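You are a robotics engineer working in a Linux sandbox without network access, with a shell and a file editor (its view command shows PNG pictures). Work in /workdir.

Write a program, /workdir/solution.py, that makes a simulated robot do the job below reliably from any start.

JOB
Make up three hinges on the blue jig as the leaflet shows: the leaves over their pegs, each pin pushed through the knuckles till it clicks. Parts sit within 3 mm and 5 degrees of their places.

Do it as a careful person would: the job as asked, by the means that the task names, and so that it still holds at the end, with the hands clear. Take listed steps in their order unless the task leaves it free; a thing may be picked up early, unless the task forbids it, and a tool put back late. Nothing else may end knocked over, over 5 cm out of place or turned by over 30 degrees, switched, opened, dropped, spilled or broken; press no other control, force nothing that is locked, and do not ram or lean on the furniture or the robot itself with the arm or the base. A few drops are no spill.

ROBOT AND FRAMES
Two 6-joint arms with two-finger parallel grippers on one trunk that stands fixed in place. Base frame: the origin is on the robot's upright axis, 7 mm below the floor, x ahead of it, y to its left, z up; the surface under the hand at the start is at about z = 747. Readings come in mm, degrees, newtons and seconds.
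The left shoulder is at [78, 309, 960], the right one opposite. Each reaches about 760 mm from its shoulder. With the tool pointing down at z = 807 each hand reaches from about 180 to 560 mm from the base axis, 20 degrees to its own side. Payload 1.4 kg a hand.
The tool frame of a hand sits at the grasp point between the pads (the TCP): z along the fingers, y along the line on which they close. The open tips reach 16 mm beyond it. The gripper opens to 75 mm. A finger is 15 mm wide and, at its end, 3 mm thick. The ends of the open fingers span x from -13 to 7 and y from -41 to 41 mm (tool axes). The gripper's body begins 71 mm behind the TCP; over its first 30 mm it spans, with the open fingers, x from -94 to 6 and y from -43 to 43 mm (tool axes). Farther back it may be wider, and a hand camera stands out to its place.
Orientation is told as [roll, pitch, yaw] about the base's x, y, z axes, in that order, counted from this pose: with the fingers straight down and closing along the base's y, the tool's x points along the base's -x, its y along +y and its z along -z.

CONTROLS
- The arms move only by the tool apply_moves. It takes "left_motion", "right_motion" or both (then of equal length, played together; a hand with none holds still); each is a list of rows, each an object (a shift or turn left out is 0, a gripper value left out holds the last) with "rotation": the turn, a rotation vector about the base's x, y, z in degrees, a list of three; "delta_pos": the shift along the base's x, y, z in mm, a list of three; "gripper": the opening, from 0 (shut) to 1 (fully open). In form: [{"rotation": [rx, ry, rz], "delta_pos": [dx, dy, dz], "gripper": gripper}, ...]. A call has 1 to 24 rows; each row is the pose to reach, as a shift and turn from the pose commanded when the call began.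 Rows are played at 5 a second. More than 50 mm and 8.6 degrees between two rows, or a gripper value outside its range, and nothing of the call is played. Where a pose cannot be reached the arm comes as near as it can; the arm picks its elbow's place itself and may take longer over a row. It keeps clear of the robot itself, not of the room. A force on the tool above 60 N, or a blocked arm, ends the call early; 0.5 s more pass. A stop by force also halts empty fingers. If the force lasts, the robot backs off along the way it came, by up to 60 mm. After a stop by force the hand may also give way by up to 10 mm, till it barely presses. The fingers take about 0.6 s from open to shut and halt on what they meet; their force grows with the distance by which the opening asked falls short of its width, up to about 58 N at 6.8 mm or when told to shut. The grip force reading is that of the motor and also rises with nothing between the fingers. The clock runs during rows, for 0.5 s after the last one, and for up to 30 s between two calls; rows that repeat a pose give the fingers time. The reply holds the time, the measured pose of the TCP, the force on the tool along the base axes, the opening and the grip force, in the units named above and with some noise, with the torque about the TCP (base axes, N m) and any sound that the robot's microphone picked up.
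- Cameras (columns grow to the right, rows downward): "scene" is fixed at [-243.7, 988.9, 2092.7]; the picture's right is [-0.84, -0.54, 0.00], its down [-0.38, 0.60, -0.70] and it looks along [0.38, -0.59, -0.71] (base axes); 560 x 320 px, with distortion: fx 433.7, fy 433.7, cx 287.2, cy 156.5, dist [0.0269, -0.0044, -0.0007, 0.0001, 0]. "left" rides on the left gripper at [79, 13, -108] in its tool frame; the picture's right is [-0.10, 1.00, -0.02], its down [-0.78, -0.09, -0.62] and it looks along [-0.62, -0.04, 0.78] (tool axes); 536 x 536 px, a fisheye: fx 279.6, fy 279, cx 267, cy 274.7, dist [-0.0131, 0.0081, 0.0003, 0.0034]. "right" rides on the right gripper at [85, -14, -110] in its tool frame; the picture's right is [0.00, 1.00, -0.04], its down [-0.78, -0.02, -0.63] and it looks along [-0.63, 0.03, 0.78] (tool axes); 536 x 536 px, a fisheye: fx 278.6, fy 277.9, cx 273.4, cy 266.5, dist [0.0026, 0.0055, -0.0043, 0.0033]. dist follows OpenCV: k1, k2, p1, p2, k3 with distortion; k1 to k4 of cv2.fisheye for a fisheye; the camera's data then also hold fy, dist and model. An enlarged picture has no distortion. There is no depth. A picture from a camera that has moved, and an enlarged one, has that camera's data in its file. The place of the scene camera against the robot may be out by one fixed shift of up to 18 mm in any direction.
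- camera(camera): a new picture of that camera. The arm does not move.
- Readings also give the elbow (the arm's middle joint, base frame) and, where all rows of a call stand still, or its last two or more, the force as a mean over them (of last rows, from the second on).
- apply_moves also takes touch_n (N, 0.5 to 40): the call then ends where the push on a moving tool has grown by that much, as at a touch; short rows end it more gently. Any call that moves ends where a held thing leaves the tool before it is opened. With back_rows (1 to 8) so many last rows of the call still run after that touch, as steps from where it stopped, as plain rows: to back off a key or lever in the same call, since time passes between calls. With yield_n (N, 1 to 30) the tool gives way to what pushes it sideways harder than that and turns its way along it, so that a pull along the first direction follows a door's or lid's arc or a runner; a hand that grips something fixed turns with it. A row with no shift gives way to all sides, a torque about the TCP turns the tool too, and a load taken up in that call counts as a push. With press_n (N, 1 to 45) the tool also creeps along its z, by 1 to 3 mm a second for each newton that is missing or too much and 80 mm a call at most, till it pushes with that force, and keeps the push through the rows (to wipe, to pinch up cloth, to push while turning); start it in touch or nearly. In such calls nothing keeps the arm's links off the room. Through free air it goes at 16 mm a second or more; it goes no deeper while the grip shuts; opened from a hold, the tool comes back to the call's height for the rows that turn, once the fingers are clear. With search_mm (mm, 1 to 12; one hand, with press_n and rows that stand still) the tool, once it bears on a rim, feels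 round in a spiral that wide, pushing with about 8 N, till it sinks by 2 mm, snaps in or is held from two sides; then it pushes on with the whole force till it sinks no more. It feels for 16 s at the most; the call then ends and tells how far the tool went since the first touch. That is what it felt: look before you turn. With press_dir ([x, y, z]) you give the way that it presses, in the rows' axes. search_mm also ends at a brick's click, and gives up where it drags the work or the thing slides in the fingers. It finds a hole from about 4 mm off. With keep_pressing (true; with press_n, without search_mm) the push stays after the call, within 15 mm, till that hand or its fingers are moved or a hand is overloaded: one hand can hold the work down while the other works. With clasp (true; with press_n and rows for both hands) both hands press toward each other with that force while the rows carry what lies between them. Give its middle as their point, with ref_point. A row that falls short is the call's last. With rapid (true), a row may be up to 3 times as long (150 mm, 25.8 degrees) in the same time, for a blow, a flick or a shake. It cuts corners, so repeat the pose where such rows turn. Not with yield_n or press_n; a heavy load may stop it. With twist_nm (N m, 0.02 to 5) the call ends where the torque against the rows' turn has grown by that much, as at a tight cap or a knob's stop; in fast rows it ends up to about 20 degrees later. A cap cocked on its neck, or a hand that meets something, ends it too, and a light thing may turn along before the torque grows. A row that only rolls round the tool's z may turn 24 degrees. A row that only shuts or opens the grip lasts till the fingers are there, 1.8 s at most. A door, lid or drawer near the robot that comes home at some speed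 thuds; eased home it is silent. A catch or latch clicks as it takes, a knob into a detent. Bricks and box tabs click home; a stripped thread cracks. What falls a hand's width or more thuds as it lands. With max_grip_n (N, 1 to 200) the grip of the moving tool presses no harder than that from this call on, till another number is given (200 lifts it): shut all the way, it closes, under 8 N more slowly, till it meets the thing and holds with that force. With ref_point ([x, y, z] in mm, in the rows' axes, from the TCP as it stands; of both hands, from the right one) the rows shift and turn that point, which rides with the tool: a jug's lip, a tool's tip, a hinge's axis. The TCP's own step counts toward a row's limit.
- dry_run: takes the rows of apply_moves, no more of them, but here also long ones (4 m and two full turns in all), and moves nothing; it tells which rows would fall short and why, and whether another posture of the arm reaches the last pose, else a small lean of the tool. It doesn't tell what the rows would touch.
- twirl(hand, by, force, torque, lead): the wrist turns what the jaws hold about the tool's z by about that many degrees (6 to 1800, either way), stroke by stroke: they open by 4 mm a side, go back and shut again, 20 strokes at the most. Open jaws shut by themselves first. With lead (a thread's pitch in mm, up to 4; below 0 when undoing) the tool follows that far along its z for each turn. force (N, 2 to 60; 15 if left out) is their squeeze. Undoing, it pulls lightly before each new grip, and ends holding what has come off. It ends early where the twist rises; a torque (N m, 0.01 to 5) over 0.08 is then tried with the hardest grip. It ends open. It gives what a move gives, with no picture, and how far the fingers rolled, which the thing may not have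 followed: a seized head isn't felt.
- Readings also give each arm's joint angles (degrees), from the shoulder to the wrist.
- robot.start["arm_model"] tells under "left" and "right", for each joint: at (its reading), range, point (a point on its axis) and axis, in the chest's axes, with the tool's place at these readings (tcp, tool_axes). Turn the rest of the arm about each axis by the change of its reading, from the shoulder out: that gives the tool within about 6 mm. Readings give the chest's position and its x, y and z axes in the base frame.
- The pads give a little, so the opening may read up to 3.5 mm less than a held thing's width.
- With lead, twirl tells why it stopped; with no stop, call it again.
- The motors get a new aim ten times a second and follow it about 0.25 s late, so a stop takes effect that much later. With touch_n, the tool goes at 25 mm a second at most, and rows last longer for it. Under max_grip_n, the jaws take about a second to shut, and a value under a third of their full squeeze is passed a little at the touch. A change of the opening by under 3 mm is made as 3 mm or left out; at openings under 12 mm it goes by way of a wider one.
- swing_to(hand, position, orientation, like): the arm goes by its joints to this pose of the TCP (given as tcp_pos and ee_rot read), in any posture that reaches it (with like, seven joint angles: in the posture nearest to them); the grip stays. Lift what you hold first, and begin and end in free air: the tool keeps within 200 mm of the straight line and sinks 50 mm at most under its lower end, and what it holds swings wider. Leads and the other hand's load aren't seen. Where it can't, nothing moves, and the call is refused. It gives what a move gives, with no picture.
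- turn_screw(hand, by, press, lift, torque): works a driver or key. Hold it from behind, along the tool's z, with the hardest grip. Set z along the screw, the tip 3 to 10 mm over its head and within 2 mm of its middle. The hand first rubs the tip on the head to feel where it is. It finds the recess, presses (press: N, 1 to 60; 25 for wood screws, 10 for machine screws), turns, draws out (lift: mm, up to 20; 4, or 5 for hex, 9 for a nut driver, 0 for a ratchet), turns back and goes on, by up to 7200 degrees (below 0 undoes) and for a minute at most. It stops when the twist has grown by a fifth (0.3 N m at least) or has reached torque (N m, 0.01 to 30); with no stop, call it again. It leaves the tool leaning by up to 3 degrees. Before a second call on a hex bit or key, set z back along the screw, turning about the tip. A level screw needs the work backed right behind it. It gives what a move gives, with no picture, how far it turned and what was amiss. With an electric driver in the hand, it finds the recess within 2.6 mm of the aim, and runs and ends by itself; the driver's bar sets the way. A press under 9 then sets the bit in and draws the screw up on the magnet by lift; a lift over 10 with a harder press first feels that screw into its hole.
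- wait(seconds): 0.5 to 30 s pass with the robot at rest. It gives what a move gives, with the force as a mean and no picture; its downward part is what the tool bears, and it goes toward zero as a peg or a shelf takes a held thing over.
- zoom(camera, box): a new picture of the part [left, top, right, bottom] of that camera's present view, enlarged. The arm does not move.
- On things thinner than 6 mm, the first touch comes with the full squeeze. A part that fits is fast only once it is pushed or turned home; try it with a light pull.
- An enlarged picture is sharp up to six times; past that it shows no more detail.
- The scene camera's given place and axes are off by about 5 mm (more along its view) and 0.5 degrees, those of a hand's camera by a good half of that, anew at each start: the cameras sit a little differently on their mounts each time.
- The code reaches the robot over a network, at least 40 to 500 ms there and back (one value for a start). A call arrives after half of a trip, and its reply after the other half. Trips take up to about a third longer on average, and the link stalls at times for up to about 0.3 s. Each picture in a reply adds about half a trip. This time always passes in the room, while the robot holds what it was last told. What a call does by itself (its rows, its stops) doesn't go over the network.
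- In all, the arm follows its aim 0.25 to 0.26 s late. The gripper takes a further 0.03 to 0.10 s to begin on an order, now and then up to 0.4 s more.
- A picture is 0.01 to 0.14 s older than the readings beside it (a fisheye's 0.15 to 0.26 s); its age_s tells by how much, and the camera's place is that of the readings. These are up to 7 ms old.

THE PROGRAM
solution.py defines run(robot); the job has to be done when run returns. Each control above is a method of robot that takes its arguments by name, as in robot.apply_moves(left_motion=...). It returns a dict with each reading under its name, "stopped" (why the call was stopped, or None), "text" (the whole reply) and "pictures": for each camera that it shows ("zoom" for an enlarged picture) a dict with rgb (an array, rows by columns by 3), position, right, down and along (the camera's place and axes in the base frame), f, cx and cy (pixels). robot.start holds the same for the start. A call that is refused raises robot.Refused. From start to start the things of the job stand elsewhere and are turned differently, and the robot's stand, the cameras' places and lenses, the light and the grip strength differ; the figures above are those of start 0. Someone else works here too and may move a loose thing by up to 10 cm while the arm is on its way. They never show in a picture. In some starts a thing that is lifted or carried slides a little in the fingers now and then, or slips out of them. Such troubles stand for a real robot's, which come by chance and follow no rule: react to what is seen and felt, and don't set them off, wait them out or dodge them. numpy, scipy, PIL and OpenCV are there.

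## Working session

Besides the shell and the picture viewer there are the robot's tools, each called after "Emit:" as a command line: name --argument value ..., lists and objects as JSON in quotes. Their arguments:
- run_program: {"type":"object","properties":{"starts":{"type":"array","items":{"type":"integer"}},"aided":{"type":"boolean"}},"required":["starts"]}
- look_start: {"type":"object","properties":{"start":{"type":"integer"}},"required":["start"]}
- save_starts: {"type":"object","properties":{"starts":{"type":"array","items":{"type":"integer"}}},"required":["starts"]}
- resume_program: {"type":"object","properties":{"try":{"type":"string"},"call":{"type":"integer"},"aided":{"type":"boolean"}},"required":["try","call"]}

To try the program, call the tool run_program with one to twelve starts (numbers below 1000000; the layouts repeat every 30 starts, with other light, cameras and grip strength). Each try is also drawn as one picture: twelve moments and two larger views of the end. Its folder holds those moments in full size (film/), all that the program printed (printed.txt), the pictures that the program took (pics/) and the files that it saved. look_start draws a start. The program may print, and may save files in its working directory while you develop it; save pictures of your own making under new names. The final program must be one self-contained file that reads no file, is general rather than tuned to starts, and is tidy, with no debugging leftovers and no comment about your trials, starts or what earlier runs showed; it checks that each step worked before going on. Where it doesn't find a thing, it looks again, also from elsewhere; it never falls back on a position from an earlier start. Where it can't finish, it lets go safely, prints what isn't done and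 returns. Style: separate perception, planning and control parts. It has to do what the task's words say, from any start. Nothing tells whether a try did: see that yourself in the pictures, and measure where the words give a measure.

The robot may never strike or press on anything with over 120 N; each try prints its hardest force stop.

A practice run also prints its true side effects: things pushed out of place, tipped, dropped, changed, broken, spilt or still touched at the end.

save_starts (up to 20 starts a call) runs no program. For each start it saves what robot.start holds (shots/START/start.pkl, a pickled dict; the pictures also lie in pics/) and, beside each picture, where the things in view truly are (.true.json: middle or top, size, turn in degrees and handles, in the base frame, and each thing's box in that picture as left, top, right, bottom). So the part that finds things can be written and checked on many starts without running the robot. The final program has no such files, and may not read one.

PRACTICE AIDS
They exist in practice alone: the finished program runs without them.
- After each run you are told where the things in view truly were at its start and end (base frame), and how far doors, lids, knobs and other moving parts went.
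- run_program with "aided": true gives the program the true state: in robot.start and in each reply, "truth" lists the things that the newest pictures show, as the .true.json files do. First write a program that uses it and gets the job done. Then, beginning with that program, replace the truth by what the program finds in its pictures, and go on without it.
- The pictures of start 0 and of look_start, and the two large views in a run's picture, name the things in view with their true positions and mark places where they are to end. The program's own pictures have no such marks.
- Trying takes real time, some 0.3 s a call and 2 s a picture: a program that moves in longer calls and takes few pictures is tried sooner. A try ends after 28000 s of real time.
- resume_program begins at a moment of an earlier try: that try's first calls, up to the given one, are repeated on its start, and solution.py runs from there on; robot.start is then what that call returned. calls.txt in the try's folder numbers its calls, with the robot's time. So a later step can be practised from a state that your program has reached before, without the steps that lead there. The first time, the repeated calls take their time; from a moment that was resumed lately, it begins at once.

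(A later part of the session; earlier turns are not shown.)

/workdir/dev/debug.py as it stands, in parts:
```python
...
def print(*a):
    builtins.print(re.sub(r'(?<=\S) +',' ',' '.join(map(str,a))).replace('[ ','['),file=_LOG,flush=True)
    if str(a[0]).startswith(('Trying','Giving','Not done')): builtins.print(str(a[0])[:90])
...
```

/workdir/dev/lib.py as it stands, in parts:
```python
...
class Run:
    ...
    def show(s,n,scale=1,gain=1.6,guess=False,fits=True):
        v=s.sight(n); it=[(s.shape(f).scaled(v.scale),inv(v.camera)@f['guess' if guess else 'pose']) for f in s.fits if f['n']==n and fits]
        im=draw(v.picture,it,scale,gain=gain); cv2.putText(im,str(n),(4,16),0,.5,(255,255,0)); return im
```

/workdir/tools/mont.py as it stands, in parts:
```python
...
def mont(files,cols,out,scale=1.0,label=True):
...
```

```bash
cd /workdir && cat src/30_parts.py src/50_find.py src/60_plan.py
```

```text
# ======================================================================================
# Geometry: the parts, at nominal size.  A leaf's origin lies under the middle of the hinge
# axis, which is x; the jig's lies on its middle pad; a pin's lies on its shoulder.
# ======================================================================================

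TWO, ONE, PIN = "two-knuckle leaf", "one-knuckle leaf", "hinge pin"
STEPS = (TWO, ONE, PIN)  # the order of the leaflet

LEAF_HALF, PLATE_INNER, PLATE_OUTER, PLATE = 35.0, 6.12, 34.94, 2.33
KNUCKLE, BORE, HOLE, PEG_Y, PEG_HEIGHT = 5.49, 3.11, 2.48, 22.05, 7.5
PLATE_SIDE = {TWO: 1.0, ONE: -1.0}
PEG_X = {TWO: 23.0, ONE: 12.88}
KNUCKLE_SPANS = {TWO: [(-LEAF_HALF, -12.48), (12.48, LEAF_HALF)], ONE: [(-11.62, 11.62)]}
HEAD, HEAD_LENGTH, PIN_LENGTH = 5.47, 12.2, 68.8
PIN_SHANK = [(0.0, 2.69), (66.1, 2.69), (PIN_LENGTH, 1.4)]
PIN_HEAD = [(-HEAD_LENGTH, 3.67), (-9.55, HEAD), (0.0, HEAD)]
STATION_Y = {"left": 96.55, "middle": 0.0, "right": -96.55}
JIG_X, JIG_HALF, PAD_FOOT, TABLE = (-42.0, 45.05), 143.05, -14.6, -23.55
FINGER_END, FINGER_FRONT, FINGER_BACK, FULL_GAP = 15.15, 5.5, -6.0, 75.0


def leaf_solids(kind, y=0.0):
    side = PLATE_SIDE[kind]
    solids = [box((-LEAF_HALF, LEAF_HALF), (y + side * PLATE_INNER, y + side * PLATE_OUTER), (0, PLATE))]
    solids += [Ring((x, y + side * PEG_Y, PLATE), 2, HOLE) for x in (-PEG_X[kind], PEG_X[kind])]
    for span in KNUCKLE_SPANS[kind]:
        solids.append(Round((0, y, KNUCKLE), 0, [(x, KNUCKLE) for x in span]))
        solids.append(box((span[0] - 0.2, span[1] + 0.2), (y + side, y + side * 6.4), (-0.2, PLATE + 0.2), Bulk))
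        solids += [Ring((x, y, KNUCKLE), 0, BORE) for x in span]
    return solids


def jig_solids():
    solids = [box(JIG_X, (-JIG_HALF, JIG_HALF), (TABLE, PAD_FOOT))]
    solids += [Ring((x, y, PAD_FOOT + 0.15), 2, 2.68) for x in (-35.8, 35.8) for y in (-136.05, 136.05)]
    for y in STATION_Y.values():
        solids.append(box((-28.3, 28.2), (y - 29.2, y + 29.2), (PAD_FOOT, 0)))
        solids += [Round((sign * PEG_X[kind], y + PLATE_SIDE[kind] * PEG_Y, 0), 2,
                         [(0, 2.26), (3.0, 2.26), (PEG_HEIGHT, 0.81)])
                   for kind in (TWO, ONE) for sign in (-1, 1)]
    return solids


def hand_shape(gap):
    """The fingers and the gripper's body in the tool frame."""
    def finger(side, *levels):
        return [(x, side * (gap / 2 + y), z) for z, xs, ys in levels for x in xs for y in ys]

    solids = [box((-94, 7), (-50, 50), (-110, -52), Bulk), box((-80, -10), (-32, 32), (-260, -100), Bulk)]
    for side in (-1, 1):
        solids.append(Block(finger(side, (FINGER_END, (FINGER_BACK, FINGER_FRONT), (0.16, 2.92)),
                                   (-10.0, (-27.8, 5.2), (0.3, 7.6)))))
        solids.append(Bulk(finger(side, (-9.5, (-28.5, 6), (-0.2, 8)), (-56, (-75, 7), (0, 32)))))
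    return Shape(solids, 0.6)


JIG = Shape(jig_solids(), 2.0)
SHAPES = {TWO: Shape(leaf_solids(TWO), 1.2), ONE: Shape(leaf_solids(ONE), 1.2),
          PIN: Shape([Round((0, 0, 0), 0, PIN_SHANK), Round((0, 0, 0), 0, PIN_HEAD)], 0.8)}
EXTENT = {TWO: ((-LEAF_HALF, LEAF_HALF), (-KNUCKLE, PLATE_OUTER), (0, 2 * KNUCKLE)),
          ONE: ((-LEAF_HALF, LEAF_HALF), (-PLATE_OUTER, KNUCKLE), (0, 2 * KNUCKLE)),
          PIN: ((-HEAD_LENGTH, PIN_LENGTH), (-HEAD, HEAD), (-HEAD, HEAD))}
FACES = {kind: [(x, side * y, PLATE) for x in range(-30, 31, 10) for y in (10, 16, 28, 32)]
         for kind, side in PLATE_SIDE.items()}
FACES[PIN] = [(x, 0, 0) for x in range(-8, 65, 3)]
CENTRES = {kind: (0, side * (PLATE_INNER + PLATE_OUTER) / 2, PLATE) for kind, side in PLATE_SIDE.items()}
CENTRES[PIN] = ((PIN_LENGTH - HEAD_LENGTH) / 2, 0, 0)


class Part:
    """A leaf or a pin at some pose."""

    def __init__(self, kind, T, scale):
        self.kind, self.pose, self.scale = kind, T, scale

    @property
    def corners(self):
        return apply(self.pose, self.scale * np.array(list(itertools.product(*EXTENT[self.kind]))))

    @property
    def centre(self):
        """The pose moved to the middle of the plate or of the pin."""
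        return self.pose @ shift(*self.scale * np.array(CENTRES[self.kind]))

    @property
    def middle(self):
        return self.centre[:3, 3]

    def is_like(self, other):
        """Whether the two lie so much alike that they must be one and the same thing."""
        return (self.kind == other.kind and np.linalg.norm((self.middle - other.middle)[:2]) < 15
                and abs(wrap(heading(self.pose) - heading(other.pose))) < 12)


# ======================================================================================
# Perception: finding the jig and the loose parts
# ======================================================================================

POOR_FIT, FAIR_FIT, CLEAR_FIT = 0.5, 0.6, 0.73
JIG_SLACK = (1, 1, 1, 0.3, 0.3, 0.3, 1)
SEATED_SLACK = {TWO: (1.5, 1.5, 2, 4, 3, 2, 1), ONE: (1.5, 1.5, 2, 4, 3, 2, 1), PIN: (3, 0.4, 0.3, 0.01, 0.3, 0.3, 0)}
CLOSE_SLACK = {TWO: (2, 2, 1.5, 1.5, 1.5, 1.5, 4), ONE: (2, 2, 1.5, 1.5, 1.5, 1.5, 4), PIN: (2, 1.5, 1.5, 0.01, 1, 1.5, 4)}
SLIP_SLACK = {TWO: (4, 2, 3, 4, 10, 3, 2), ONE: (4, 2, 3, 4, 10, 3, 2), PIN: (4, 1.5, 3, 0.01, 10, 3, 2)}


def find_jig(sight, height):
    """The fit of the jig, found as a blue oblong near the given height, or None."""
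    origin, cell = np.array([150.0, -650.0, height]), 2.0
    colours, seen = sight.top_view(origin, (750, 1300), cell)
    red, green, blue = np.moveaxis(colours, 2, 0)
    mask = ((blue > 1.15 * red + 3) & (green > red) & seen).astype(np.uint8)
    mask = cv2.morphologyEx(cv2.medianBlur(mask, 3), cv2.MORPH_CLOSE, np.ones((5, 5)))
    eye, fits = sight.camera[:3, 3], []
    for contour in cv2.findContours(mask, cv2.RETR_EXTERNAL, cv2.CHAIN_APPROX_SIMPLE)[0]:
        corners = origin + np.c_[cv2.boxPoints(cv2.minAreaRect(contour))[:, ::-1] * cell, np.zeros(4)]
        short, long = sorted(np.diff(corners[:3], axis=0), key=np.linalg.norm)
        growth = (np.linalg.norm(long) + cell) / (2 * JIG_HALF * sight.scale)
        if 0.75 < growth < 1.3 and 55 < np.linalg.norm(short) < 150:
            middle = eye + (corners.mean(0) - eye) / growth + [0, 0, -PAD_FOOT * sight.scale]
            guess = flat(*middle, np.degrees(np.arctan(-long[0] / (long[1] + 1e-9))))
            fits += [sight.fit(JIG, guess @ pose(rot("x", roll)), (4, 5, 4, 2, 3, 2, 6), rounds=4) for roll in (0, -3, 3)]
    return max((fit for fit in fits if fit.score > 0.48 and fit.share > 0.6), key=lambda fit: fit.score, default=None)


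def grey_patches(colours, seen, cell, oblongs, yaws):
    """Where a grey figure made of oblongs (start, end, width) lies in a top view: (x, y, yaw), best first."""
    tone = np.sqrt(colours + 8.0)
    slope_x, slope_y = cv2.Sobel(tone, -1, 0, 1) / 4, cv2.Sobel(tone, -1, 1, 0) / 4
    grey = greyness(colours) * seen
    length, width = 2 * max(oblong[1] for oblong in oblongs), max(oblong[2] for oblong in oblongs)
    half = int(np.hypot(length, width) / 2 / cell) + 2
    xs, ys = np.mgrid[-half:half + 1, -half:half + 1] * cell

    def sum_over(image, weights):
        return cv2.filter2D(image.astype(np.float32), -1, weights.astype(np.float32))

    def clarity(slope, other):
        excess = np.maximum(slope - 1.5 * other, 0) ** 2 * seen
        return excess / (excess + 0.5)

    merits = []
    for yaw in yaws:
        cos, sin = rot("z", yaw)[:2, 0].tolist()
        along, across = xs * cos + ys * sin, np.abs(ys * cos - xs * sin)
        lengthwise, crosswise = (np.sqrt((slope_x * a + slope_y * b) ** 2 @ np.ones(3, np.float32))
                                 for a, b in ((cos, sin), (-sin, cos)))
        sides = sum(np.exp(-((across - w / 2) / cell) ** 2) * (along > a) * (along < b) for a, b, w in oblongs)
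        ends = sum(1.5 * np.exp(-((along - x) / cell) ** 2) * (across < w / 2) for *span, w in oblongs for x in span)
        inside = sum((along > a) * (along < b) * (across < (w - cell) / 2) for a, b, w in oblongs)
        edges = sum_over(clarity(crosswise, lengthwise), sides) + sum_over(clarity(lengthwise, crosswise), ends)
        merits.append(edges / (sides + ends).sum() * (0.1 + 0.9 * sum_over(grey, inside / inside.sum())))
    merit, best, found = np.max(merits, 0), np.argmax(merits, 0), []
    while merit.max() > 0.2 and len(found) < 14:
        row, column = np.unravel_index(merit.argmax(), merit.shape)
        yaw = float(yaws[best[row, column]])
        found.append((row * cell, column * cell, yaw))
        taken = cv2.boxPoints(((float(column), float(row)), ((width + 10) / cell, 1.3 * length / cell), -yaw))
        cv2.fillConvexPoly(merit, taken.round().astype(np.int32), 0.0)
    return found


def readings(centre, pins, scale, rolls=(0,)):
    """The parts that an oblong with this centre might be."""
    return [Part(kind, centre @ pose(rot("z", yaw) @ rot("x", roll)) @ shift(*-scale * np.array(CENTRES[kind])), scale)
            for kind in ((PIN,) if pins else (TWO, ONE)) for yaw in (0, 180) for roll in rolls]


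def best_match(sight, guesses, slack, rounds, others=()):
    """The score and the fitted part for the guess that suits the picture best."""
    matches = []
    for guess in guesses:
        fit = sight.fit(SHAPES[guess.kind], guess.pose, slack, others, rounds)
        grey = greyness(sight.colours_at(apply(fit.pose, sight.scale * np.array(FACES[guess.kind])))).mean()
        score = fit.score * min(1.0, 0.4 + grey) * min(1.0, 0.4 + fit.share)
        matches.append((score, Part(guess.kind, fit.pose, sight.scale)))
    return max(matches, key=lambda match: match[0])


def gleams(sight, pin):
    """Whether the pin is brighter than what lies on either side of it."""
    left, middle, right = (sight.colours_at(apply(pin.pose @ shift(y=y), FACES[PIN])).min(1) + 8 for y in (-5, 0, 5))
    return min(np.median(middle / left), np.median(middle / right)) > 1.1


def spot_parts(sight, middle, reach, pins):
    """What look like pins, or else leaves, within reach of a point at about its height, clearest first."""
    scale, cell, origin = sight.scale, 1.1 if pins else 1.5, middle - [reach, reach, 0]
    if pins:
        neck = -CENTRES[PIN][0]
        oblongs = [(neck - HEAD_LENGTH, neck, 2 * HEAD), (neck, neck + PIN_LENGTH, 2 * PIN_SHANK[0][1])]
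        yaws, slack = np.arange(-180, 180, 4.0), np.array((3, 1, 1, 0.01, 1, 2, 3))
    else:
        oblongs = [(-LEAF_HALF, LEAF_HALF, PLATE_OUTER - PLATE_INNER)]
        yaws, slack = np.arange(-90, 90, 4.0), np.array((2, 2.5, 1, 3, 3, 2, 8))
    colours, seen = sight.top_view(origin, (2 * reach, 2 * reach), cell)
    sight, matches = sight.round_steel(), []
    for x, y, yaw in grey_patches(colours, seen, cell, np.array(oblongs) * scale, yaws):
        part = best_match(sight, readings(flat(*(origin + [x, y, 0]), yaw), pins, scale), slack, 1)[1]
        matches.append(best_match(sight, [part], 0.6 * slack, 1))
    return [part for score, part in sorted(matches, key=lambda match: -match[0])
            if score > 0.4 and (not pins or gleams(sight, part))]


def identify(sight, guess):
    """The part that an enlarged picture shows where one is guessed to be, however it lies, or None."""
    pins = guess.kind == PIN
    spin = 0.01 if pins else 1.0
    match = best_match(sight, [guess], (3, 3, 2, spin, 1, 2, 5), 3)
    if match[0] < CLEAR_FIT:
        guesses = readings(guess.centre, pins, sight.scale, (0,) if pins else (0, 180))
        rough = best_match(sight.round_steel(), guesses, (3, 3, 2, 12 * spin, 8, 3, 8), 4)[1]
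        match = max(match, best_match(sight, [rough], (1, 1, 1, 4 * spin, 3, 1, 4), 3), key=lambda match: match[0])
    return match[1] if match[0] > FAIR_FIT else None


# ======================================================================================
# Planning
# ======================================================================================

JOINT_LOW = np.array([-100.0, -30.0, 24.0, -85.0, -80.0, -114.0])
JOINT_HIGH = np.array([100.0, 110.0, 150.0, 85.0, 80.0, 114.0])
HOVER = 45.0  # height above a part from which it is looked at


def tool_pose(position, yaw=0.0, pitch=0.0, roll=0.0):
    """Fingers down, tipped forward by the pitch, then leant by the roll and turned by the yaw."""
    return pose(rot("z", yaw) @ rot("x", roll) @ rot("y", -pitch) @ FINGERS_DOWN, position)


def tool_values(T):
    yaw, roll, pitch = Rotation.from_matrix(T[:3, :3] @ FINGERS_DOWN).as_euler("ZXY", degrees=True)
    return np.r_[T[:3, 3], yaw, -pitch, roll]


def glide(A, B, pace):
    """Tool poses from A to B, at most pace mm apart, easing in and out."""
    start, way = tool_values(A), tool_values(B) - tool_values(A)
    rows = int(np.ceil(1.3 * max(np.linalg.norm(way[:3]) / pace, np.linalg.norm(way[3:]) / min(6.5, pace / 2), 0.5)))
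    shares = np.arange(1, rows + 1) / rows
    values = start + np.outer(shares - 0.3 * np.sin(2 * np.pi * shares) / (2 * np.pi), way)
    return [tool_pose(v[:3], *v[3:]) for v in values]


def leeway(T, side, calibration):
    """By how many degrees the joints keep within their ranges at this true tool pose."""
    true = joints(T, side)
    read = true - calibration.errors[side][:6]
    return min((read - JOINT_LOW).min(), (JOINT_HIGH - read).min(), true[2] - JOINT_LOW[2])


def viewpoint(position, yaw, pitch, side, calibration):
    """The nearest reachable thing to this tool pose: pitched further, or else drawn back."""
    inward = unit((shoulder(side) - position) * [1, 1, 0])
    for back, more in itertools.product(range(0, 400, 15), range(0, 19, 3)):
        T = tool_pose(position + back * inward, yaw, min(pitch + more, 38))
        if leeway(T, side, calibration) > 12:
            return T
    return None


def finger_span(pitch, height):
    """How far a pitched finger reaches behind and ahead of its lowest corner, up to a height above it."""
    tip = (FINGER_FRONT - FINGER_BACK) * rot("y", -pitch)[::2, 0]
    return -height * np.tan(np.radians(pitch)), tip[0] + max(0.0, (height - tip[1]) * np.tan(np.radians(41 - pitch)))


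class Grasp:
    """A way for one hand to hold a part: a leaf across its width, a pin by its head."""

    def __init__(self, kind, side, yaw, pitch, scale):
        self.side, self.pitch, self.best_pitch = side, pitch, 15 if kind == PIN else 20
        low, high = scale * np.array((PLATE_INNER, PLATE_OUTER) if kind == TWO else EXTENT[kind][1])
        self.width = high - low
        if kind == PIN:
            corner = [-finger_span(pitch, 8.0)[1] - 1.2, 0.0, -4.8]
        else:
            corner = [-np.mean(finger_span(pitch, 12.0)) * np.cos(np.radians(yaw)), (low + high) / 2, -1.5]
        self.tool = shift(*corner) @ tool_pose((0, 0, 0), yaw, pitch) @ shift(-FINGER_FRONT, 0, -FINGER_END)
        if kind == ONE:  # the finger on the knuckle keeps above the other leaf's plate
            self.tool = shift(y=low) @ pose(rot("x", 4.5)) @ shift(y=-low) @ self.tool

    def cost(self, T, calibration):
        """How awkward this grasp is on a part at T; infinite if the arm can't do it."""
        yaw, pitch, roll = tool_values(T @ self.tool)[3:]
        if abs(yaw) > 140 or abs(roll) > 40 or not -25 < pitch < 52:
            return np.inf
        room = min(leeway(shift(z=z) @ T @ self.tool, self.side, calibration) for z in (0, HOVER))
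        if room < 0:
            return np.inf
        return 1.0 + ((self.pitch - self.best_pitch) / 20) ** 2 + 0.4 * max(0, pitch - 40) + 4 * max(0, 1 - room / 15) ** 2


def grasps_for(kind, scale):
    return [Grasp(kind, side, yaw, pitch, scale) for side in SIDES
            for yaw in ((0,) if kind == PIN else (0, 180)) for pitch in range(10, 51, 5)]


class Bench:
    """What is known of the work: the jig, the loose parts, and the (kind, station) of those fitted."""

    def __init__(self):
        self.calibration = Calibration()
        self.loose, self.fitted, self.racks = [], set(), []

    def seat(self, kind, station, jig=None):
        """Where a part of this kind belongs."""
        offset = (-LEAF_HALF, STATION_Y[station], KNUCKLE) if kind == PIN else (0, STATION_Y[station], 0)
        return (self.calibration.jig if jig is None else jig) @ shift(*self.calibration.scale * np.array(offset))

    def seated(self, kind, station, jig=None):
        return Part(kind, self.seat(kind, station, jig), self.calibration.scale)

    def vacant(self, kind):
        return [station for station in STATION_Y if (kind, station) not in self.fitted]

    def missing(self, kind):
        return sum(part.kind == kind for part in self.loose) < len(self.vacant(kind))

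    def knows(self, part):
        return any(part.is_like(other) for other in self.loose + [self.seated(*seat) for seat in self.fitted])

    def jig_shape(self):
        """The jig with the leaves that are on it."""
        leaves = [leaf_solids(kind, STATION_Y[station]) for kind, station in sorted(self.fitted) if kind != PIN]
        return Shape(sum(leaves, JIG.solids), JIG.spacing)

    def spots(self):
        """Places on the table in front of the jig."""
        level = TABLE * self.calibration.scale
        return apply(self.calibration.jig, [(x, y, level) for x in (-115, -150) for y in range(-100, 101, 50)])

    def is_free(self, spot):
        return all(np.linalg.norm((spot - point)[:2]) > 100 for point in self.racks + [p.middle for p in self.loose])


class Routes:
    """Plans how parts of one kind get to the jig: directly, or laid down on the way and taken anew."""

    def __init__(self, kind, bench):
        self.kind, self.bench, self.grasps = kind, bench, grasps_for(kind, bench.calibration.scale)
        rest = shift(z=HEAD * bench.calibration.scale if kind == PIN else 0.0)
        self.stops = [flat(*spot, yaw) @ rest for spot in bench.spots() for yaw in range(-180, 180, 20)]
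        self.at_stops = np.array([self.costs(T) for T in self.stops])

    def costs(self, T):
        return np.array([grasp.cost(T, self.bench.calibration) for grasp in self.grasps])

    def nearest_stop(self, start, hold, side):
        """The free stop to which a hand best takes a part that it holds at the start."""
        def effort(T):
            step = step_between(start, T)
            room = leeway(T @ inv(hold), side, self.bench.calibration)
            return not self.bench.is_free(T[:3, 3]), max(0, 10 - room), np.linalg.norm(step * [1, 1, 1, 3, 3, 3])

        return min(self.stops, key=effort)

    def first_leg(self, start, goal):
        """The cheapest route's cost, its first grasp, and its first stop (None if that is the goal)."""
        at_stops = self.at_stops + [[0.0 if self.bench.is_free(T[:3, 3]) else np.inf] for T in self.stops]
        at_start, direct = self.costs(start), self.costs(goal)
        onward = direct
        for _ in range(2):
            by_stop = at_stops + (at_stops + onward).min(1, keepdims=True) + 1.0
            onward = np.minimum(direct, by_stop.min(0))
        best = np.argmin(at_start + onward)
        stop = None if direct[best] <= onward[best] else self.stops[by_stop[:, best].argmin()]
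        return at_start[best] + onward[best], self.grasps[best], stop

    def next_leg(self):
        """The next leg of the cheapest way to share the parts out: part, station, grasp and stop, or None.

        A part that lies on top of something goes first.
        """
        parts = [part for part in self.bench.loose if part.kind == self.kind]
        stations, pads = self.bench.vacant(self.kind), self.bench.calibration.jig[2, 3]
        legs = {(part, n): self.first_leg(part.pose, self.bench.seat(self.kind, n)) for part in parts for n in stations}
        count = min(len(parts), len(stations))
        shares = [list(zip(some, order)) for some in itertools.combinations(parts, count)
                  for order in itertools.permutations(stations, count)]
        share = min(shares, key=lambda pairs: sum(min(legs[pair][0], 100.0) for pair in pairs))

        def rank(pair):
            return legs[pair][0] - 50 * (tilt(pair[0].pose) > 6 or pair[0].middle[2] > pads - 1)

        pair = min(share, key=rank, default=None)
        return pair + legs[pair][1:] if pair and np.isfinite(legs[pair][0]) else None
```

```bash
cd /workdir && cat dev/debug.py dev/lib.py; cat src/40_view.py
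```

```text
# ---------------- development logging (not part of the final program)
import pickle, re, traceback, builtins, time as _time
np.set_printoptions(precision=2,suppress=True,linewidth=200)
_LOG=open('dev.txt','w')
def print(*a):
    builtins.print(re.sub(r'(?<=\S) +',' ',' '.join(map(str,a))).replace('[ ','['),file=_LOG,flush=True)
    if str(a[0]).startswith(('Trying','Giving','Not done')): builtins.print(str(a[0])[:90])
class _Spy:
    def __init__(s,robot): s.r=robot; s.start=robot.start; s.Refused=robot.Refused; s.n=0; s.log=[]; s.t=0; s.truth=None
    def __getattr__(s,name):
        def call(**kw):
            r=getattr(s.r,name)(**kw); s.n+=1; s.t=r.get('time',s.t)
            if r.get('pictures') and r.get('truth'): s.truth=r['truth']
            odd=[l for l in r['text'].split('\n') if not re.match(r'time|(left|right)_|chest|(left|right) joints allow|stops so far',l) and (name not in('camera','zoom') or 'heard' in l)]
            if odd: print(f'      [{s.n}]',odd)
            s.log.append((s.n,name,kw,{k:v for k,v in r.items() if k not in('pictures',)})); return r
        return call
_FITS=[]; _spy=None
def _name(shape): return {id(v):k for k,v in SHAPES.items()}.get(id(shape),'jig')
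_fit=Sight.fit
def _fit2(self,shape,guess,slack,others=(),rounds=2,**kw):
    f=_fit(self,shape,guess,slack,others,rounds,**kw)
    if rounds>1 and hasattr(self,'n'): _FITS.append(dict(n=self.n,name=_name(shape),guess=guess,slack=slack,pose=f.pose,score=f.score,share=f.share,doubt=f.doubt,others=[(p.kind,p.pose) for p in others]))
    return f
Sight.fit=_fit2
_SIGHTS={}
_look=Arm.look
def _look2(self,points=None):
    v=_look(self,points); v.n=_spy.n; _SIGHTS[v.n]=dict(side=self.side,camera=v.camera,gap=self.gap,mount=self.mount,scale=v.scale,reading=self.reading,jig=self.calibration.jig,zoom=points is not None); return v
Arm.look=_look2
def _trace(cls,name,show):
    f=getattr(cls,name)
    def g(self,*a,**k):
        n=_spy.n; nf=len(_FITS); r=None; self._known=list(self.bench.loose)
        try: r=f(self,*a,**k); return r
        finally:
            try: txt=show(self,r,*a)
            except Exception as e: txt='-'
            print(f'[{n+1}-{_spy.n}] {_spy.t:.0f}s {name}',txt,' '.join(f"{x['name'][0]}{x['score']*100:.0f}" for x in _FITS[nf:][-14:]))
    setattr(cls,name,g)
def _rel(job,T): return offset(job.calibration.jig,T).round(0).astype(int)
_trace(Scout,'calibrate',lambda s,r:f'{s.arm.side} scale {s.scale:.3f} jig {s.calibration.jig[:3,3].round()} {heading(s.calibration.jig):.1f} err {s.calibration.errors[s.arm.side][:6].round(1)}')
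_trace(Scout,'scan',lambda s,r,*a:s.arm.side+''.join(f' {p.kind[:3]}{_rel(s,p.pose)}' for p in s.bench.loose if p not in s._known))
_trace(Fitter,'pick',lambda s,r,p,g:f'{p.kind[:3]} {g.side} p{g.pitch} at {_rel(s,p.pose)} gap-width {s.arm.gap-g.width:.1f} hold {offset(np.eye(4),g.tool@s.hold).round(1) if s.hold is not None else None}')
_trace(Fitter,'lower',lambda s,r,T:f'{_rel(s,T)} -> {_rel(s,s.bench.loose[-1].pose)}')
_trace(Fitter,'place_leaf',lambda s,r,n:f'{s.kind[:3]} {n}')
_trace(Fitter,'place_pin',lambda s,r,n:f'{n}')
_run=run; _JOB=[]
_init=Fitter.__init__
def _init2(self,robot): _init(self,robot); _JOB.append(self)
Fitter.__init__=_init2
def run(robot):
    global _spy
    _spy=_Spy(robot); t=_time.process_time()
    try: _run(_spy)
    except Exception: builtins.print(traceback.format_exc()[-200:]); print(traceback.format_exc())
    finally:
        c=_JOB[0].calibration
        pickle.dump(dict(log=_spy.log,fits=_FITS,sights=_SIGHTS,truth=robot.start.get('truth'),cal=(c.errors,c.mounts,c.jig,c.scale),start={k:v for k,v in robot.start.items() if k!='pictures'}),open('log.pkl','wb')); print('cpu',round(_time.process_time()-t))
import os; os.environ["OPENBLAS_NUM_THREADS"]="1"
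import sys,pickle,glob,time,os
for f in sorted(glob.glob('/workdir/src/*.py')): exec(compile(open(f).read(),f,'exec'))
exec(open('/workdir/dev/shapefit.py').read().split('\n',2)[2])
exec(open('/workdir/dev/fit2.py').read().split('\n',1)[1].split("def fingers")[0])
S=[0,1,2,3,5,6,7,8,9,10,11,14]
def things(h): t=h['truth']; return t['things'] if isinstance(t,dict) else t

import json
from PIL import Image
class Run:
    def __init__(s,name):
        s.dir=glob.glob(f'/workdir/runs/{name}')[0]; d=pickle.load(open(s.dir+'/log.pkl','rb')); s.__dict__.update(d)
        files=[f for f in sorted(glob.glob(s.dir+'/pics/*.png'),key=lambda f:int(os.path.basename(f).split('_')[0])) if not os.path.basename(f).startswith('000')]
        s.files=dict(zip(sorted(s.sights)[::-1],files[::-1])); s.calls={n:(name,kw,r) for n,name,kw,r in s.log}
    def sight(s,n):
        d=json.load(open(s.files[n][:-4]+'.json')); d['rgb']=np.array(Image.open(s.files[n]).convert('RGB')); h=s.sights[n]
        v=Sight(Picture(d),h['camera'],(hand_shape(h['gap']),h['mount'],1.2),h['scale']); v.n=n; return v
    def shape(s,f):
        return SHAPES.get(f['name'],JIG)
    def show(s,n,scale=1,gain=1.6,guess=False,fits=True):
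        v=s.sight(n); it=[(s.shape(f).scaled(v.scale),inv(v.camera)@f['guess' if guess else 'pose']) for f in s.fits if f['n']==n and fits]
        im=draw(v.picture,it,scale,gain=gain); cv2.putText(im,str(n),(4,16),0,.5,(255,255,0)); return im
# ======================================================================================
# Perception: pictures, and fitting shapes to their edges
# ======================================================================================

LENS_HALF_ANGLE = 59.0
EDGE_ERROR = 0.5  # pixels
GAMMA = 2.2  # edges are placed in linear light, where blur does not move them


def greyness(colours):
    """1 for the colour of steel, 0 for that of the table, the racks or the jig."""
    warmth = np.log((colours[..., 0] + 8) / (colours[..., 1:].min(-1) + 8))
    return np.clip(np.minimum(0.45 - warmth, warmth + 0.3) / 0.15, 0, 1)


class Picture:
    """One picture with its lens.  Points are given in the camera's own axes."""

    def __init__(self, data):
        self.rgb = np.asarray(data["rgb"], np.float32)
        self.light = cv2.GaussianBlur((self.rgb + 8.0) ** GAMMA, (0, 0), 0.7)
        tone = self.light[::2] ** (0.5 / GAMMA)
        self.grain = max(0.25, 2.0 * np.median(np.linalg.norm(np.diff(tone, axis=0), axis=2)))
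        self.size = np.array(self.rgb.shape[1::-1])
        self.heed = np.ones(self.rgb.shape[:2], np.float32)  # how much an edge counts at each pixel
        self.focal = np.array([data["f"], data.get("fy", data["f"])])
        self.middle = np.array([data["cx"], data["cy"]]) - 0.5
        self.fisheye = np.asarray(data["dist"], float) if data.get("model") == "fisheye" else None
        axes = np.c_[data["right"], data["down"], data["along"]]
        self.read_pose = pose(Rotation.from_matrix(axes).as_matrix(), data["position"])

    def round_steel(self):
        """The same picture, in which only edges beside something grey count."""
        other = copy.copy(self)
        other.heed = 0.15 + 0.85 * cv2.dilate(greyness(cv2.GaussianBlur(self.rgb, (0, 0), 0.8)), np.ones((5, 5)))
        return other

    def project(self, points):
        if self.fisheye is None:
            return points[..., :2] / np.maximum(points[..., 2:], 1e-6) * self.focal + self.middle
        out = np.hypot(points[..., 0], points[..., 1]) + 1e-9
        angle = np.arctan2(out, points[..., 2])
        bent = angle * np.polyval(np.r_[self.fisheye[::-1], 1.0], np.minimum(angle, 1.3) ** 2)
        return points[..., :2] * (bent / out)[..., None] * self.focal + self.middle

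    def shows(self, points, border=4):
        pixels = self.project(points)
        inside = ((pixels > border) & (pixels < self.size - 1 - border)).all(-1)
        return inside & (unit(points)[..., 2] > np.cos(np.radians(LENS_HALF_ANGLE)))

    def frame(self, points):
        """A square box [left, top, right, bottom] of the picture round these points."""
        pixels = self.project(points)
        half = int(np.clip(np.ptp(pixels, axis=0).max() / 2 + 14, 48, 200))
        middle = np.clip((pixels.min(0) + pixels.max(0)) / 2, half, self.size - half).astype(int)
        return np.r_[middle - half, middle + half].tolist()

    @staticmethod
    def sample(image, pixels):
        return cv2.remap(image, pixels.astype(np.float32), None, cv2.INTER_LINEAR,
                         borderMode=cv2.BORDER_REPLICATE)

    def edges_near(self, pixels, normals, reach):
        """Offsets along the normals and weights (0 to 1) of the clearest edges within reach."""
        steps = np.arange(-reach - 2, reach + 3)
        lines = pixels[:, None] + steps[:, None] * normals[:, None]
        beside = (normals[:, ::-1] * [1, -1])[:, None]
        left, centre, right = (self.sample(self.light, lines + k * beside) for k in (-1.5, 0, 1.5))
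        profile = (left + centre + right) / 3
        slope = np.linalg.norm(profile[:, 2:] - profile[:, :-2], axis=2)
        sideways = np.linalg.norm((left - right)[:, 2:-2], axis=2) / 1.5
        before, here, after = slope[:, :-2], slope[:, 1:-1], slope[:, 2:]
        strength = np.where((here > before) & (here >= after), np.maximum(here - sideways, 0), 0.0)
        strength *= 0.5 / GAMMA * profile[:, 2:-2].mean(2) ** (0.5 / GAMMA - 1)
        offset = steps[2:-2] + 0.5 * (before - after) / np.minimum(before - 2 * here + after, -1e-6)
        best = np.argsort(-strength, axis=1)[:, :2 + reach // 4]
        strength = np.take_along_axis(strength, best, 1)
        offset = np.where(strength > 0, np.take_along_axis(offset, best, 1), 0.0)
        heed = np.take_along_axis(self.sample(self.heed, lines[:, 2:-2]), best, 1)
        return offset, heed * strength ** 2 / (strength ** 2 + self.grain ** 2)


class Outline:
    """The visible edge points of a shape at pose T, and the picture's edges near them."""

    def __init__(self, picture, shape, T, covers):
        points, directions, outline = shape.edges(inv(T)[:3, 3])
        seen = picture.shows(apply(T, points))
        for cover, place, margin in covers:
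            seen &= ~cover.hides(inv(place)[:3, 3], apply(inv(place) @ T, points), margin)
        self.picture, self.share, self.points = picture, seen.mean(), points[seen]
        self.weights = np.where(outline[seen], 1.0, 0.4)
        there = apply(T, self.points)
        self.pixels = picture.project(there)
        flow = np.stack([picture.project(there + 0.01 * axis) - self.pixels for axis in T[:3, :3].T], 1) / 0.01
        self.normals = unit(np.einsum("nij,ni->nj", flow, directions[seen]))[:, ::-1] * [1, -1]
        gain = np.einsum("nij,nj->ni", flow, self.normals)
        self.jacobian = np.c_[gain, np.radians(np.cross(self.points, gain))]
        self.offsets = self.clarity = None

    def measure(self, reach):
        self.offsets, self.clarity = self.picture.edges_near(self.pixels, self.normals, reach)

    def support(self, step, width):
        """How well each edge point is matched after the step."""
        miss = self.offsets - (self.jacobian @ step)[:, None]
        return (self.clarity * np.exp(-0.5 * (miss / width) ** 2)).max(1)

    def search(self, spread, reach):
        """The step, within the spread, that puts the most points on edges (annealed sampling)."""
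        random = np.random.default_rng(0)
        some = random.permutation(len(self.points))[:300]
        jacobian, weights = self.jacobian[some] @ spread, self.weights[some] / self.weights[some].sum()
        miss = np.arange(-reach - 3, reach + 3.25, 0.5)[:, None] - self.offsets[some, None]
        trials = np.r_[np.zeros((1, 6)), random.normal(size=(1199, 6))]
        for width in np.geomspace(max(1.0, reach / 7), 0.9, 6):
            table = (self.clarity[some, None] * np.exp(-0.5 * (miss / width) ** 2)).max(2)
            cells = np.clip(2 * (trials @ jacobian.T + reach + 3) + 0.5, 0, table.shape[1] - 1).astype(int)
            merit = table[np.arange(len(some)), cells] @ weights - 0.003 * (trials ** 2).sum(1)
            best = trials[np.argsort(-merit)[:24]]
            jitter = np.linalg.cholesky(np.linalg.inv(jacobian.T * weights @ jacobian * 5 / width ** 2 + 4 * np.eye(6)))
            trials = np.r_[best, np.repeat(best, 24, 0) + random.normal(size=(576, 6)) @ jitter.T]
        return spread @ best[0]

    def settle(self, drift, prior, width):
        """Robust least squares step and its information; drift is the way already gone from the guess."""
        step, rows = np.zeros(6), np.arange(len(self.points))
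        trust = min(1.0, 150 / len(rows)) / EDGE_ERROR ** 2
        for scale in np.geomspace(width, 0.8, 5):
            miss = self.offsets - (self.jacobian @ step)[:, None]
            weight = self.clarity / (1 + (miss / scale) ** 2) ** 2
            nearest = weight.argmax(1)
            weighted = self.jacobian.T * weight[rows, nearest] * self.weights ** 2 * trust
            information = weighted @ self.jacobian + prior
            step = np.linalg.solve(information, weighted @ self.offsets[rows, nearest] - prior @ drift)
        return step, information


class Fit:
    """A shape fitted to a picture from a guess of its pose in the camera's axes.

    slack is the guess's uncertainty: three shifts and three turns in the shape's own axes, then
    its distance from the camera.  covers lists (shape, pose, margin) of things that may hide it.
    share is the part of its edges that is in view, and score the part of those that is matched.
    """

    def __init__(self, picture, shape, guess, slack, covers=()):
        ray = np.r_[unit(inv(guess)[:3, 3]) * slack[6], 0, 0, 0]
        variance = np.diag(np.square(slack[:6])) + np.outer(ray, ray)
        self.pose, self.score, self.share, self.doubt = guess, 0.0, 0.0, np.sqrt(np.diag(variance))
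        for width in (None, 2.5, 1.2):
            outline = Outline(picture, shape, self.pose, covers)
            if len(outline.points) < 25:
                return
            if width is None:
                spread = np.linalg.cholesky(variance)
                sway = np.percentile(np.linalg.norm(outline.jacobian @ spread, axis=1), 80)
                reach = int(np.clip(2.5 * sway, 4, 60))
                outline.measure(reach)
                step = outline.search(spread, reach)
            else:
                outline.measure(int(2 * width + 1))
                drift = step_between(np.eye(4), inv(guess) @ self.pose)
                step, information = outline.settle(drift, np.linalg.inv(variance), width)
            self.pose = self.pose @ nudged(np.eye(4), step)
        self.score, self.share = np.average(outline.support(step, 1.0), weights=outline.weights), outline.share
        self.doubt = np.sqrt(np.diag(np.linalg.inv(information)))


class Sight:
    """A picture, with the pose of its camera in the room and the hand that hides part of it."""

    def __init__(self, picture, camera, hand, scale):
        self.picture, self.camera, self.hand, self.scale = picture, camera, hand, scale

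    def fit(self, shape, guess, slack, others=(), rounds=2):
        """The best fit of a shape near a guess of its pose in the room; others are parts that may hide it."""
        covers = [(SHAPES[part.kind].scaled(self.scale), inv(self.camera) @ part.pose, 0.8) for part in others]
        best, start = None, inv(self.camera) @ guess
        for narrowing in np.geomspace(1.0, 0.5, rounds):
            fit = Fit(self.picture, shape.scaled(self.scale), start, narrowing * np.array(slack), [self.hand] + covers)
            if best is None or fit.score > best.score + 0.005:
                best, start = fit, fit.pose
        best.pose = self.camera @ best.pose
        return best

    def round_steel(self):
        return Sight(self.picture.round_steel(), self.camera, self.hand, self.scale)

    def colours_at(self, points):
        return Picture.sample(self.picture.rgb, self.picture.project(apply(inv(self.camera), points))[None])[0]

    def top_view(self, origin, size, cell):
        """The picture as it falls on a level plane from the origin on, and where it is not hidden."""
        xs, ys = np.mgrid[0:size[0]:cell, 0:size[1]:cell]
        points = apply(inv(self.camera), np.dstack([xs, ys, np.zeros_like(xs)]) + origin)
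        hand, to_tool = self.hand[0], inv(self.hand[1])
        hidden = hand.hides(to_tool[:3, 3], apply(to_tool, points.reshape(-1, 3)), 1.5).reshape(xs.shape)
        colours = Picture.sample(cv2.GaussianBlur(self.picture.rgb, (0, 0), 0.8), self.picture.project(points))
        return colours, self.picture.shows(points) & ~hidden
```

```bash
cd /workdir && ls runs/ | tail -8; grep -n "hin\|place_pin" runs/013_start10/dev.txt | head -3; awk '/pick hin/{f=1} f' runs/013_start10/dev.txt | grep -v "^   push" | cut -c1-200 | head -70
```

```text
012_start7
012_start8
013_start0
013_start10
013_start4
013_start7
013_start8
013_start9
3:[40-50] 59s scan right one[43 -349 -10 0 0 0] two[44 -315 -10 -1 0 12] one[57 -192 -11 0 0 -9] hin[-106 -304 -8 0 -3 2] hin[-101 -269 -5 0 -1 0] t90 o87 o46 o56 h66 h69 h64 h64 h60 h58 h63 h54 h48 h58
4:[51-56] 67s scan right hin[-93 -222 -15 0 -1 0] hin[-49 -137 -17 2 -2 92] t33 o48 o32 o38 h62 h53 h61 h56
24:[233-240] 326s pick hin right p15 at [-101 -269 -5 0 -1 0] gap-width -1.7 hold [2.2 0.1 -0.3 -0.2 0. 0.5] h75 h80 h90
[233-240] 326s pick hin right p15 at [-101 -269 -5 0 -1 0] gap-width -1.7 hold [2.2 0.1 -0.3 -0.2 0. 0.5] h75 h80 h90
   seen [-37.3 1.5 -4.9 0.6 -0.5 -0.1]
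   seen [-38.1 0.8 1.9 -0.6 2.1 -0.2]
   seen [-36.8 0.4 -1.1 0.1 1.2 0.4]
   seen [-34.6 0.7 -2.6 0.1 1. 0.4]
   seen [-26.1 1.4 -4.4 -0.1 -0.1 0. ]
   seen [-26. 1.4 -4.6 0.2 0.2 0.1]
   seen [-25.7 1.3 -5. 0.3 0.4 0.2]
   seen [-25.3 1.2 -5.4 0.3 0.7 0.2]
      [302] ['stopped in row 5 (right hand): the arm was blocked; the commanded pose is now the measured one']
[241-304] 415s place_pin middle j69 h89 j82 j81 j79 j82 j81 j70 j70 j70 j70
Trying again: stopped in row 5 (right hand): the arm was blocked; the commanded pose is now the measured one
[305-321] 435s pick hin right p15 at [-93 -222 -15 0 -1 0] gap-width -1.5 hold [2.2 0. 0.2 -0.2 -0.3 0.2] h72 h60 h75 h92
   seen [-42.2 2.6 -7.9 0.6 0.7 0.5]
   seen [-43.7 2.4 -3.3 0.8 1.2 0.5]
   seen [0.1 9.5 12.5 1.8 -9.8 -0.7]
   seen [3.1 10. 1.8 2.4 1.3 0.7]
   seen [4.1 10. 2.9 1.6 1. 0.6]
   seen [5.2 10.1 4.3 1.7 0.5 0.5]
   seen [5.4 10. 4.5 1. -0.3 0.2]
   seen [5.4 10. 4.4 1.1 1.2 0.4]
   seen [5.4 10.1 4.3 2.2 1.3 0.1]
      [426] ['stopped in row 5 (right hand): the arm was blocked (hand on something outside); the commanded pose is now the measured one']
      [427] ["right hand out of reach, approached as far as the arm can: row 1 (row 1: the arm can't take that pose from this posture; short by 0.0 mm and 4.0 degrees)"]
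      [428] ["right hand out of reach, approached as far as the arm can: row 1 (row 1: the arm can't take that pose from this posture; short by 18.0 mm and 0.0 degrees)"]
[322-428] 582s place_pin middle j76 h63 h63 j69 j73 j78 j73 j78 j76 j75 j71 j73 j21 j73
Trying again: stopped in row 5 (right hand): the arm was blocked (hand on something outside); the commanded pose is now the measured one
[429-434] 585s scan right h43 h50 h37 h44 h52 h52
[435-439] 590s scan right hin[-20 11 7 0 3 2] h56 h69 h44 h44 h41 h47
[440-490] 649s pick hin right p25 at [-20 11 7 0 3 2] gap-width 8.7 hold None h65 h66 h72 h71 h70 h73
Trying again: the fingers do not close on the hinge pin
[491-495] 651s scan right h46 h55 h54 h55 h54 h58
[496-499] 656s scan right hin[-6 12 6 0 4 2] h71 h57 h47 h48
[500-529] 691s pick hin right p25 at [-6 12 6 0 4 2] gap-width 8.7 hold None h65 h64 h72 h74 h53
Trying again: the hinge pin has moved
[530-533] 693s scan right h49 h52 h54 h54
[534-539] 697s scan right hin[26 20 -15 0 0 -5] h63 h63 h45 h46 h35 h38 h28 h30
[540-554] 719s pick hin right p15 at [-106 -304 -8 0 -3 2] gap-width -1.5 hold [1.1 0.1 -2.2 -0.1 -0.3 1.2] h65 h74 h77 h92
   seen [-47.2 3.3 6.2 1. 0.6 -0.2]
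   seen [-48. 3.2 6. 0.5 0.7 0.2]
   seen [-48.6 4. 5.5 0.5 0.3 0.3]
   seen [-48.2 4.8 5. 0.9 0.3 0.3]
   seen [-47.5 4.8 4.1 0.9 0.4 0.4]
   seen [-47.5 5.3 4.1 0.9 0.6 0.3]
   seen [-47.1 5.4 3.1 1.2 0.2 0.5]
   seen [-46.9 6.6 2.7 1.2 0.4 0.4]
      [616] ['stopped in row 5 (right hand): the arm was blocked; the commanded pose is now the measured one']
[555-618] 806s place_pin middle j66 h88 j84 j79 j83 j78 j78 j78 j79 j77 j74
Trying again: stopped in row 5 (right hand): the arm was blocked; the commanded pose is now the measured one
[619-626] 809s scan right h44 h48 h30 h39 h32 h35 h43 h57 h39 h40
[627-631] 815s scan right h48 h53 h35 h55 h43 h57
[632-639] 820s scan right hin[37 -128 -10 7 0 174] hin[-72 14 -20 -1 -24 2] h66 h66 h36 h61 h48 h51 h48 h60 h42 h40 h44 h65
[640-641] 828s pick hin right p15 at [-72 14 -20 -1 -24 2] gap-width 63.6 hold None h55 h55
Trying again: the hinge pin does not lie where it was seen
[642-643] 834s pick hin right p15 at [-49 -137 -17 2 -2 92] gap-width 63.6 hold None h32 h48
Trying again: the hinge pin does not lie where it was seen
[644-648] 840s scan right h54 h54 h47 h53
[649-651] 845s scan right h36 h56
[652-658] 849s scan right h60 h60 h36 h40 h53 h56 h45 h65 h52 h64
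[659-661] 856s scan right hin[-41 -139 -30 -2 2 90] h63 h62
[662-663] 862s pick hin right p15 at [-41 -139 -30 -2 2 90] gap-width 63.6 hold None h46 h46
Trying again: the hinge pin does not lie where it was seen
[664-669] 869s scan right h35 h36 h46 h45 h50 h39
[670-671] 874s scan right 
[672-676] 878s scan right h64 h65 h35 h39 h47 h62
[677-679] 883s scan right hin[-39 -134 -35 -3 3 89] h63 h58
[680-681] 890s pick hin right p15 at [-39 -134 -35 -3 3 89] gap-width 63.6 hold None h45 h46
Trying again: the hinge pin does not lie where it was seen
[682-686] 897s scan right h56 h54 h33 h45
[687-689] 901s scan right h56 h58
```

```bash
cd /workdir && awk '/pick hin/{f=1} f' runs/013_start10/dev.txt | cut -c1-100 | head -62 | awk 'NR%2==0 || /seen/' ; cat > /tmp/a.py <<'E'
exec(open('/workdir/dev/lib.py').read())
r=Run('013_start10')
ns=[n for n in sorted(r.sights) if 241<=n<=304]
print(ns)
mont([r.show(n,0.7,1.4,fits=False) for n in ns[1:]],5,'/tmp/m.png')
E
python3 /tmp/a.py
```

```text
   push 0.0 [-56. -1. -1.6 -0.1 0.3 0.1]
   push 0.4 [-48.5 -0.8 -1.2 0.1 -0.3 -0.2]
   push 0.9 [-42.2 -0.4 -1.3 -0.2 -0.2 -0.3]
   seen [-37.3 1.5 -4.9 0.6 -0.5 -0.1]
   push 0.9 [-35.3 0. -3.1 0.1 0.1 0.1]
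   push 1.7 [-34.3 -0.2 -2.4 -0.2 0.5 0.1]
   push 2.9 [-33.4 -0.2 -2. -0.2 0.6 0.1]
   seen [-38.1 0.8 1.9 -0.6 2.1 -0.2]
   push 3.5 [-37.6 0.5 -1.6 0.1 0.7 0. ]
   push 4.6 [-37. 0.3 -1.2 0.1 0.7 0.2]
   push 5.8 [-36.4 0.2 -1.3 0.1 0.6 0.2]
   seen [-36.8 0.4 -1.1 0.1 1.2 0.4]
   push 6.4 [-36.3 0.6 -1.5 0.3 0.5 0.2]
   push 7.6 [-35.6 0.7 -1.6 0.1 0.6 0.1]
   push 8.7 [-34.9 0.9 -1.5 0.1 0.6 0.1]
   seen [-34.6 0.7 -2.6 0.1 1. 0.4]
   push 9.3 [-34.3 0.7 -2.3 0.3 0.4 0.4]
   push 9.6 [-28. 0.8 -1.8 0.2 0.1 0.3]
   push 10.7 [-27.4 1. -2.1 0.2 0.4 0.2]
   seen [-26.1 1.4 -4.4 -0.1 -0.1 0. ]
   push 12.5 [-25.3 1.2 -3.8 0.4 0.5 0.2]
   push 13.7 [-24.6 1.2 -3.9 0.4 0.4 0.1]
   seen [-26. 1.4 -4.6 0.2 0.2 0.1]
   push 15.5 [-25.6 1.4 -4.6 0.3 0.4 0.1]
   push 16.7 [-25.3 1.4 -4.7 0.4 0.3 0.1]
   seen [-25.7 1.3 -5. 0.3 0.4 0.2]
   push 17.3 [-25.3 1.3 -5.2 0.3 0.4 0.2]
   push 18.4 [-24.5 1.2 -5.2 0.3 0.6 0.2]
   push 19.6 [-23.9 1.4 -5.4 0.4 0.6 0.1]
   seen [-25.3 1.2 -5.4 0.3 0.7 0.2]
   push 20.2 [-25. 1.2 -5.3 0.4 0.4 0.2]
   push 21.4 [-24.5 1.3 -5.3 0.3 0.4 0.1]
[241-304] 415s place_pin middle j69 h89 j82 j81 j79 j82 j81 j70 j70 j70 j70
[305-321] 435s pick hin right p15 at [-93 -222 -15 0 -1 0] gap-width -1.5 hold [2.2 0. 0.2 -0.2 -0.3
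   push 0.3 [-54.3 3.9 -0.7 0.8 0. 0.3]
   push 0.5 [-48. 4.2 -3.3 0.9 0. 0.4]
   push 1.3 [-47.5 4.4 -3.5 0.8 0.6 0.5]
[242, 244, 256, 262, 268, 274, 281, 287, 292, 298]
```

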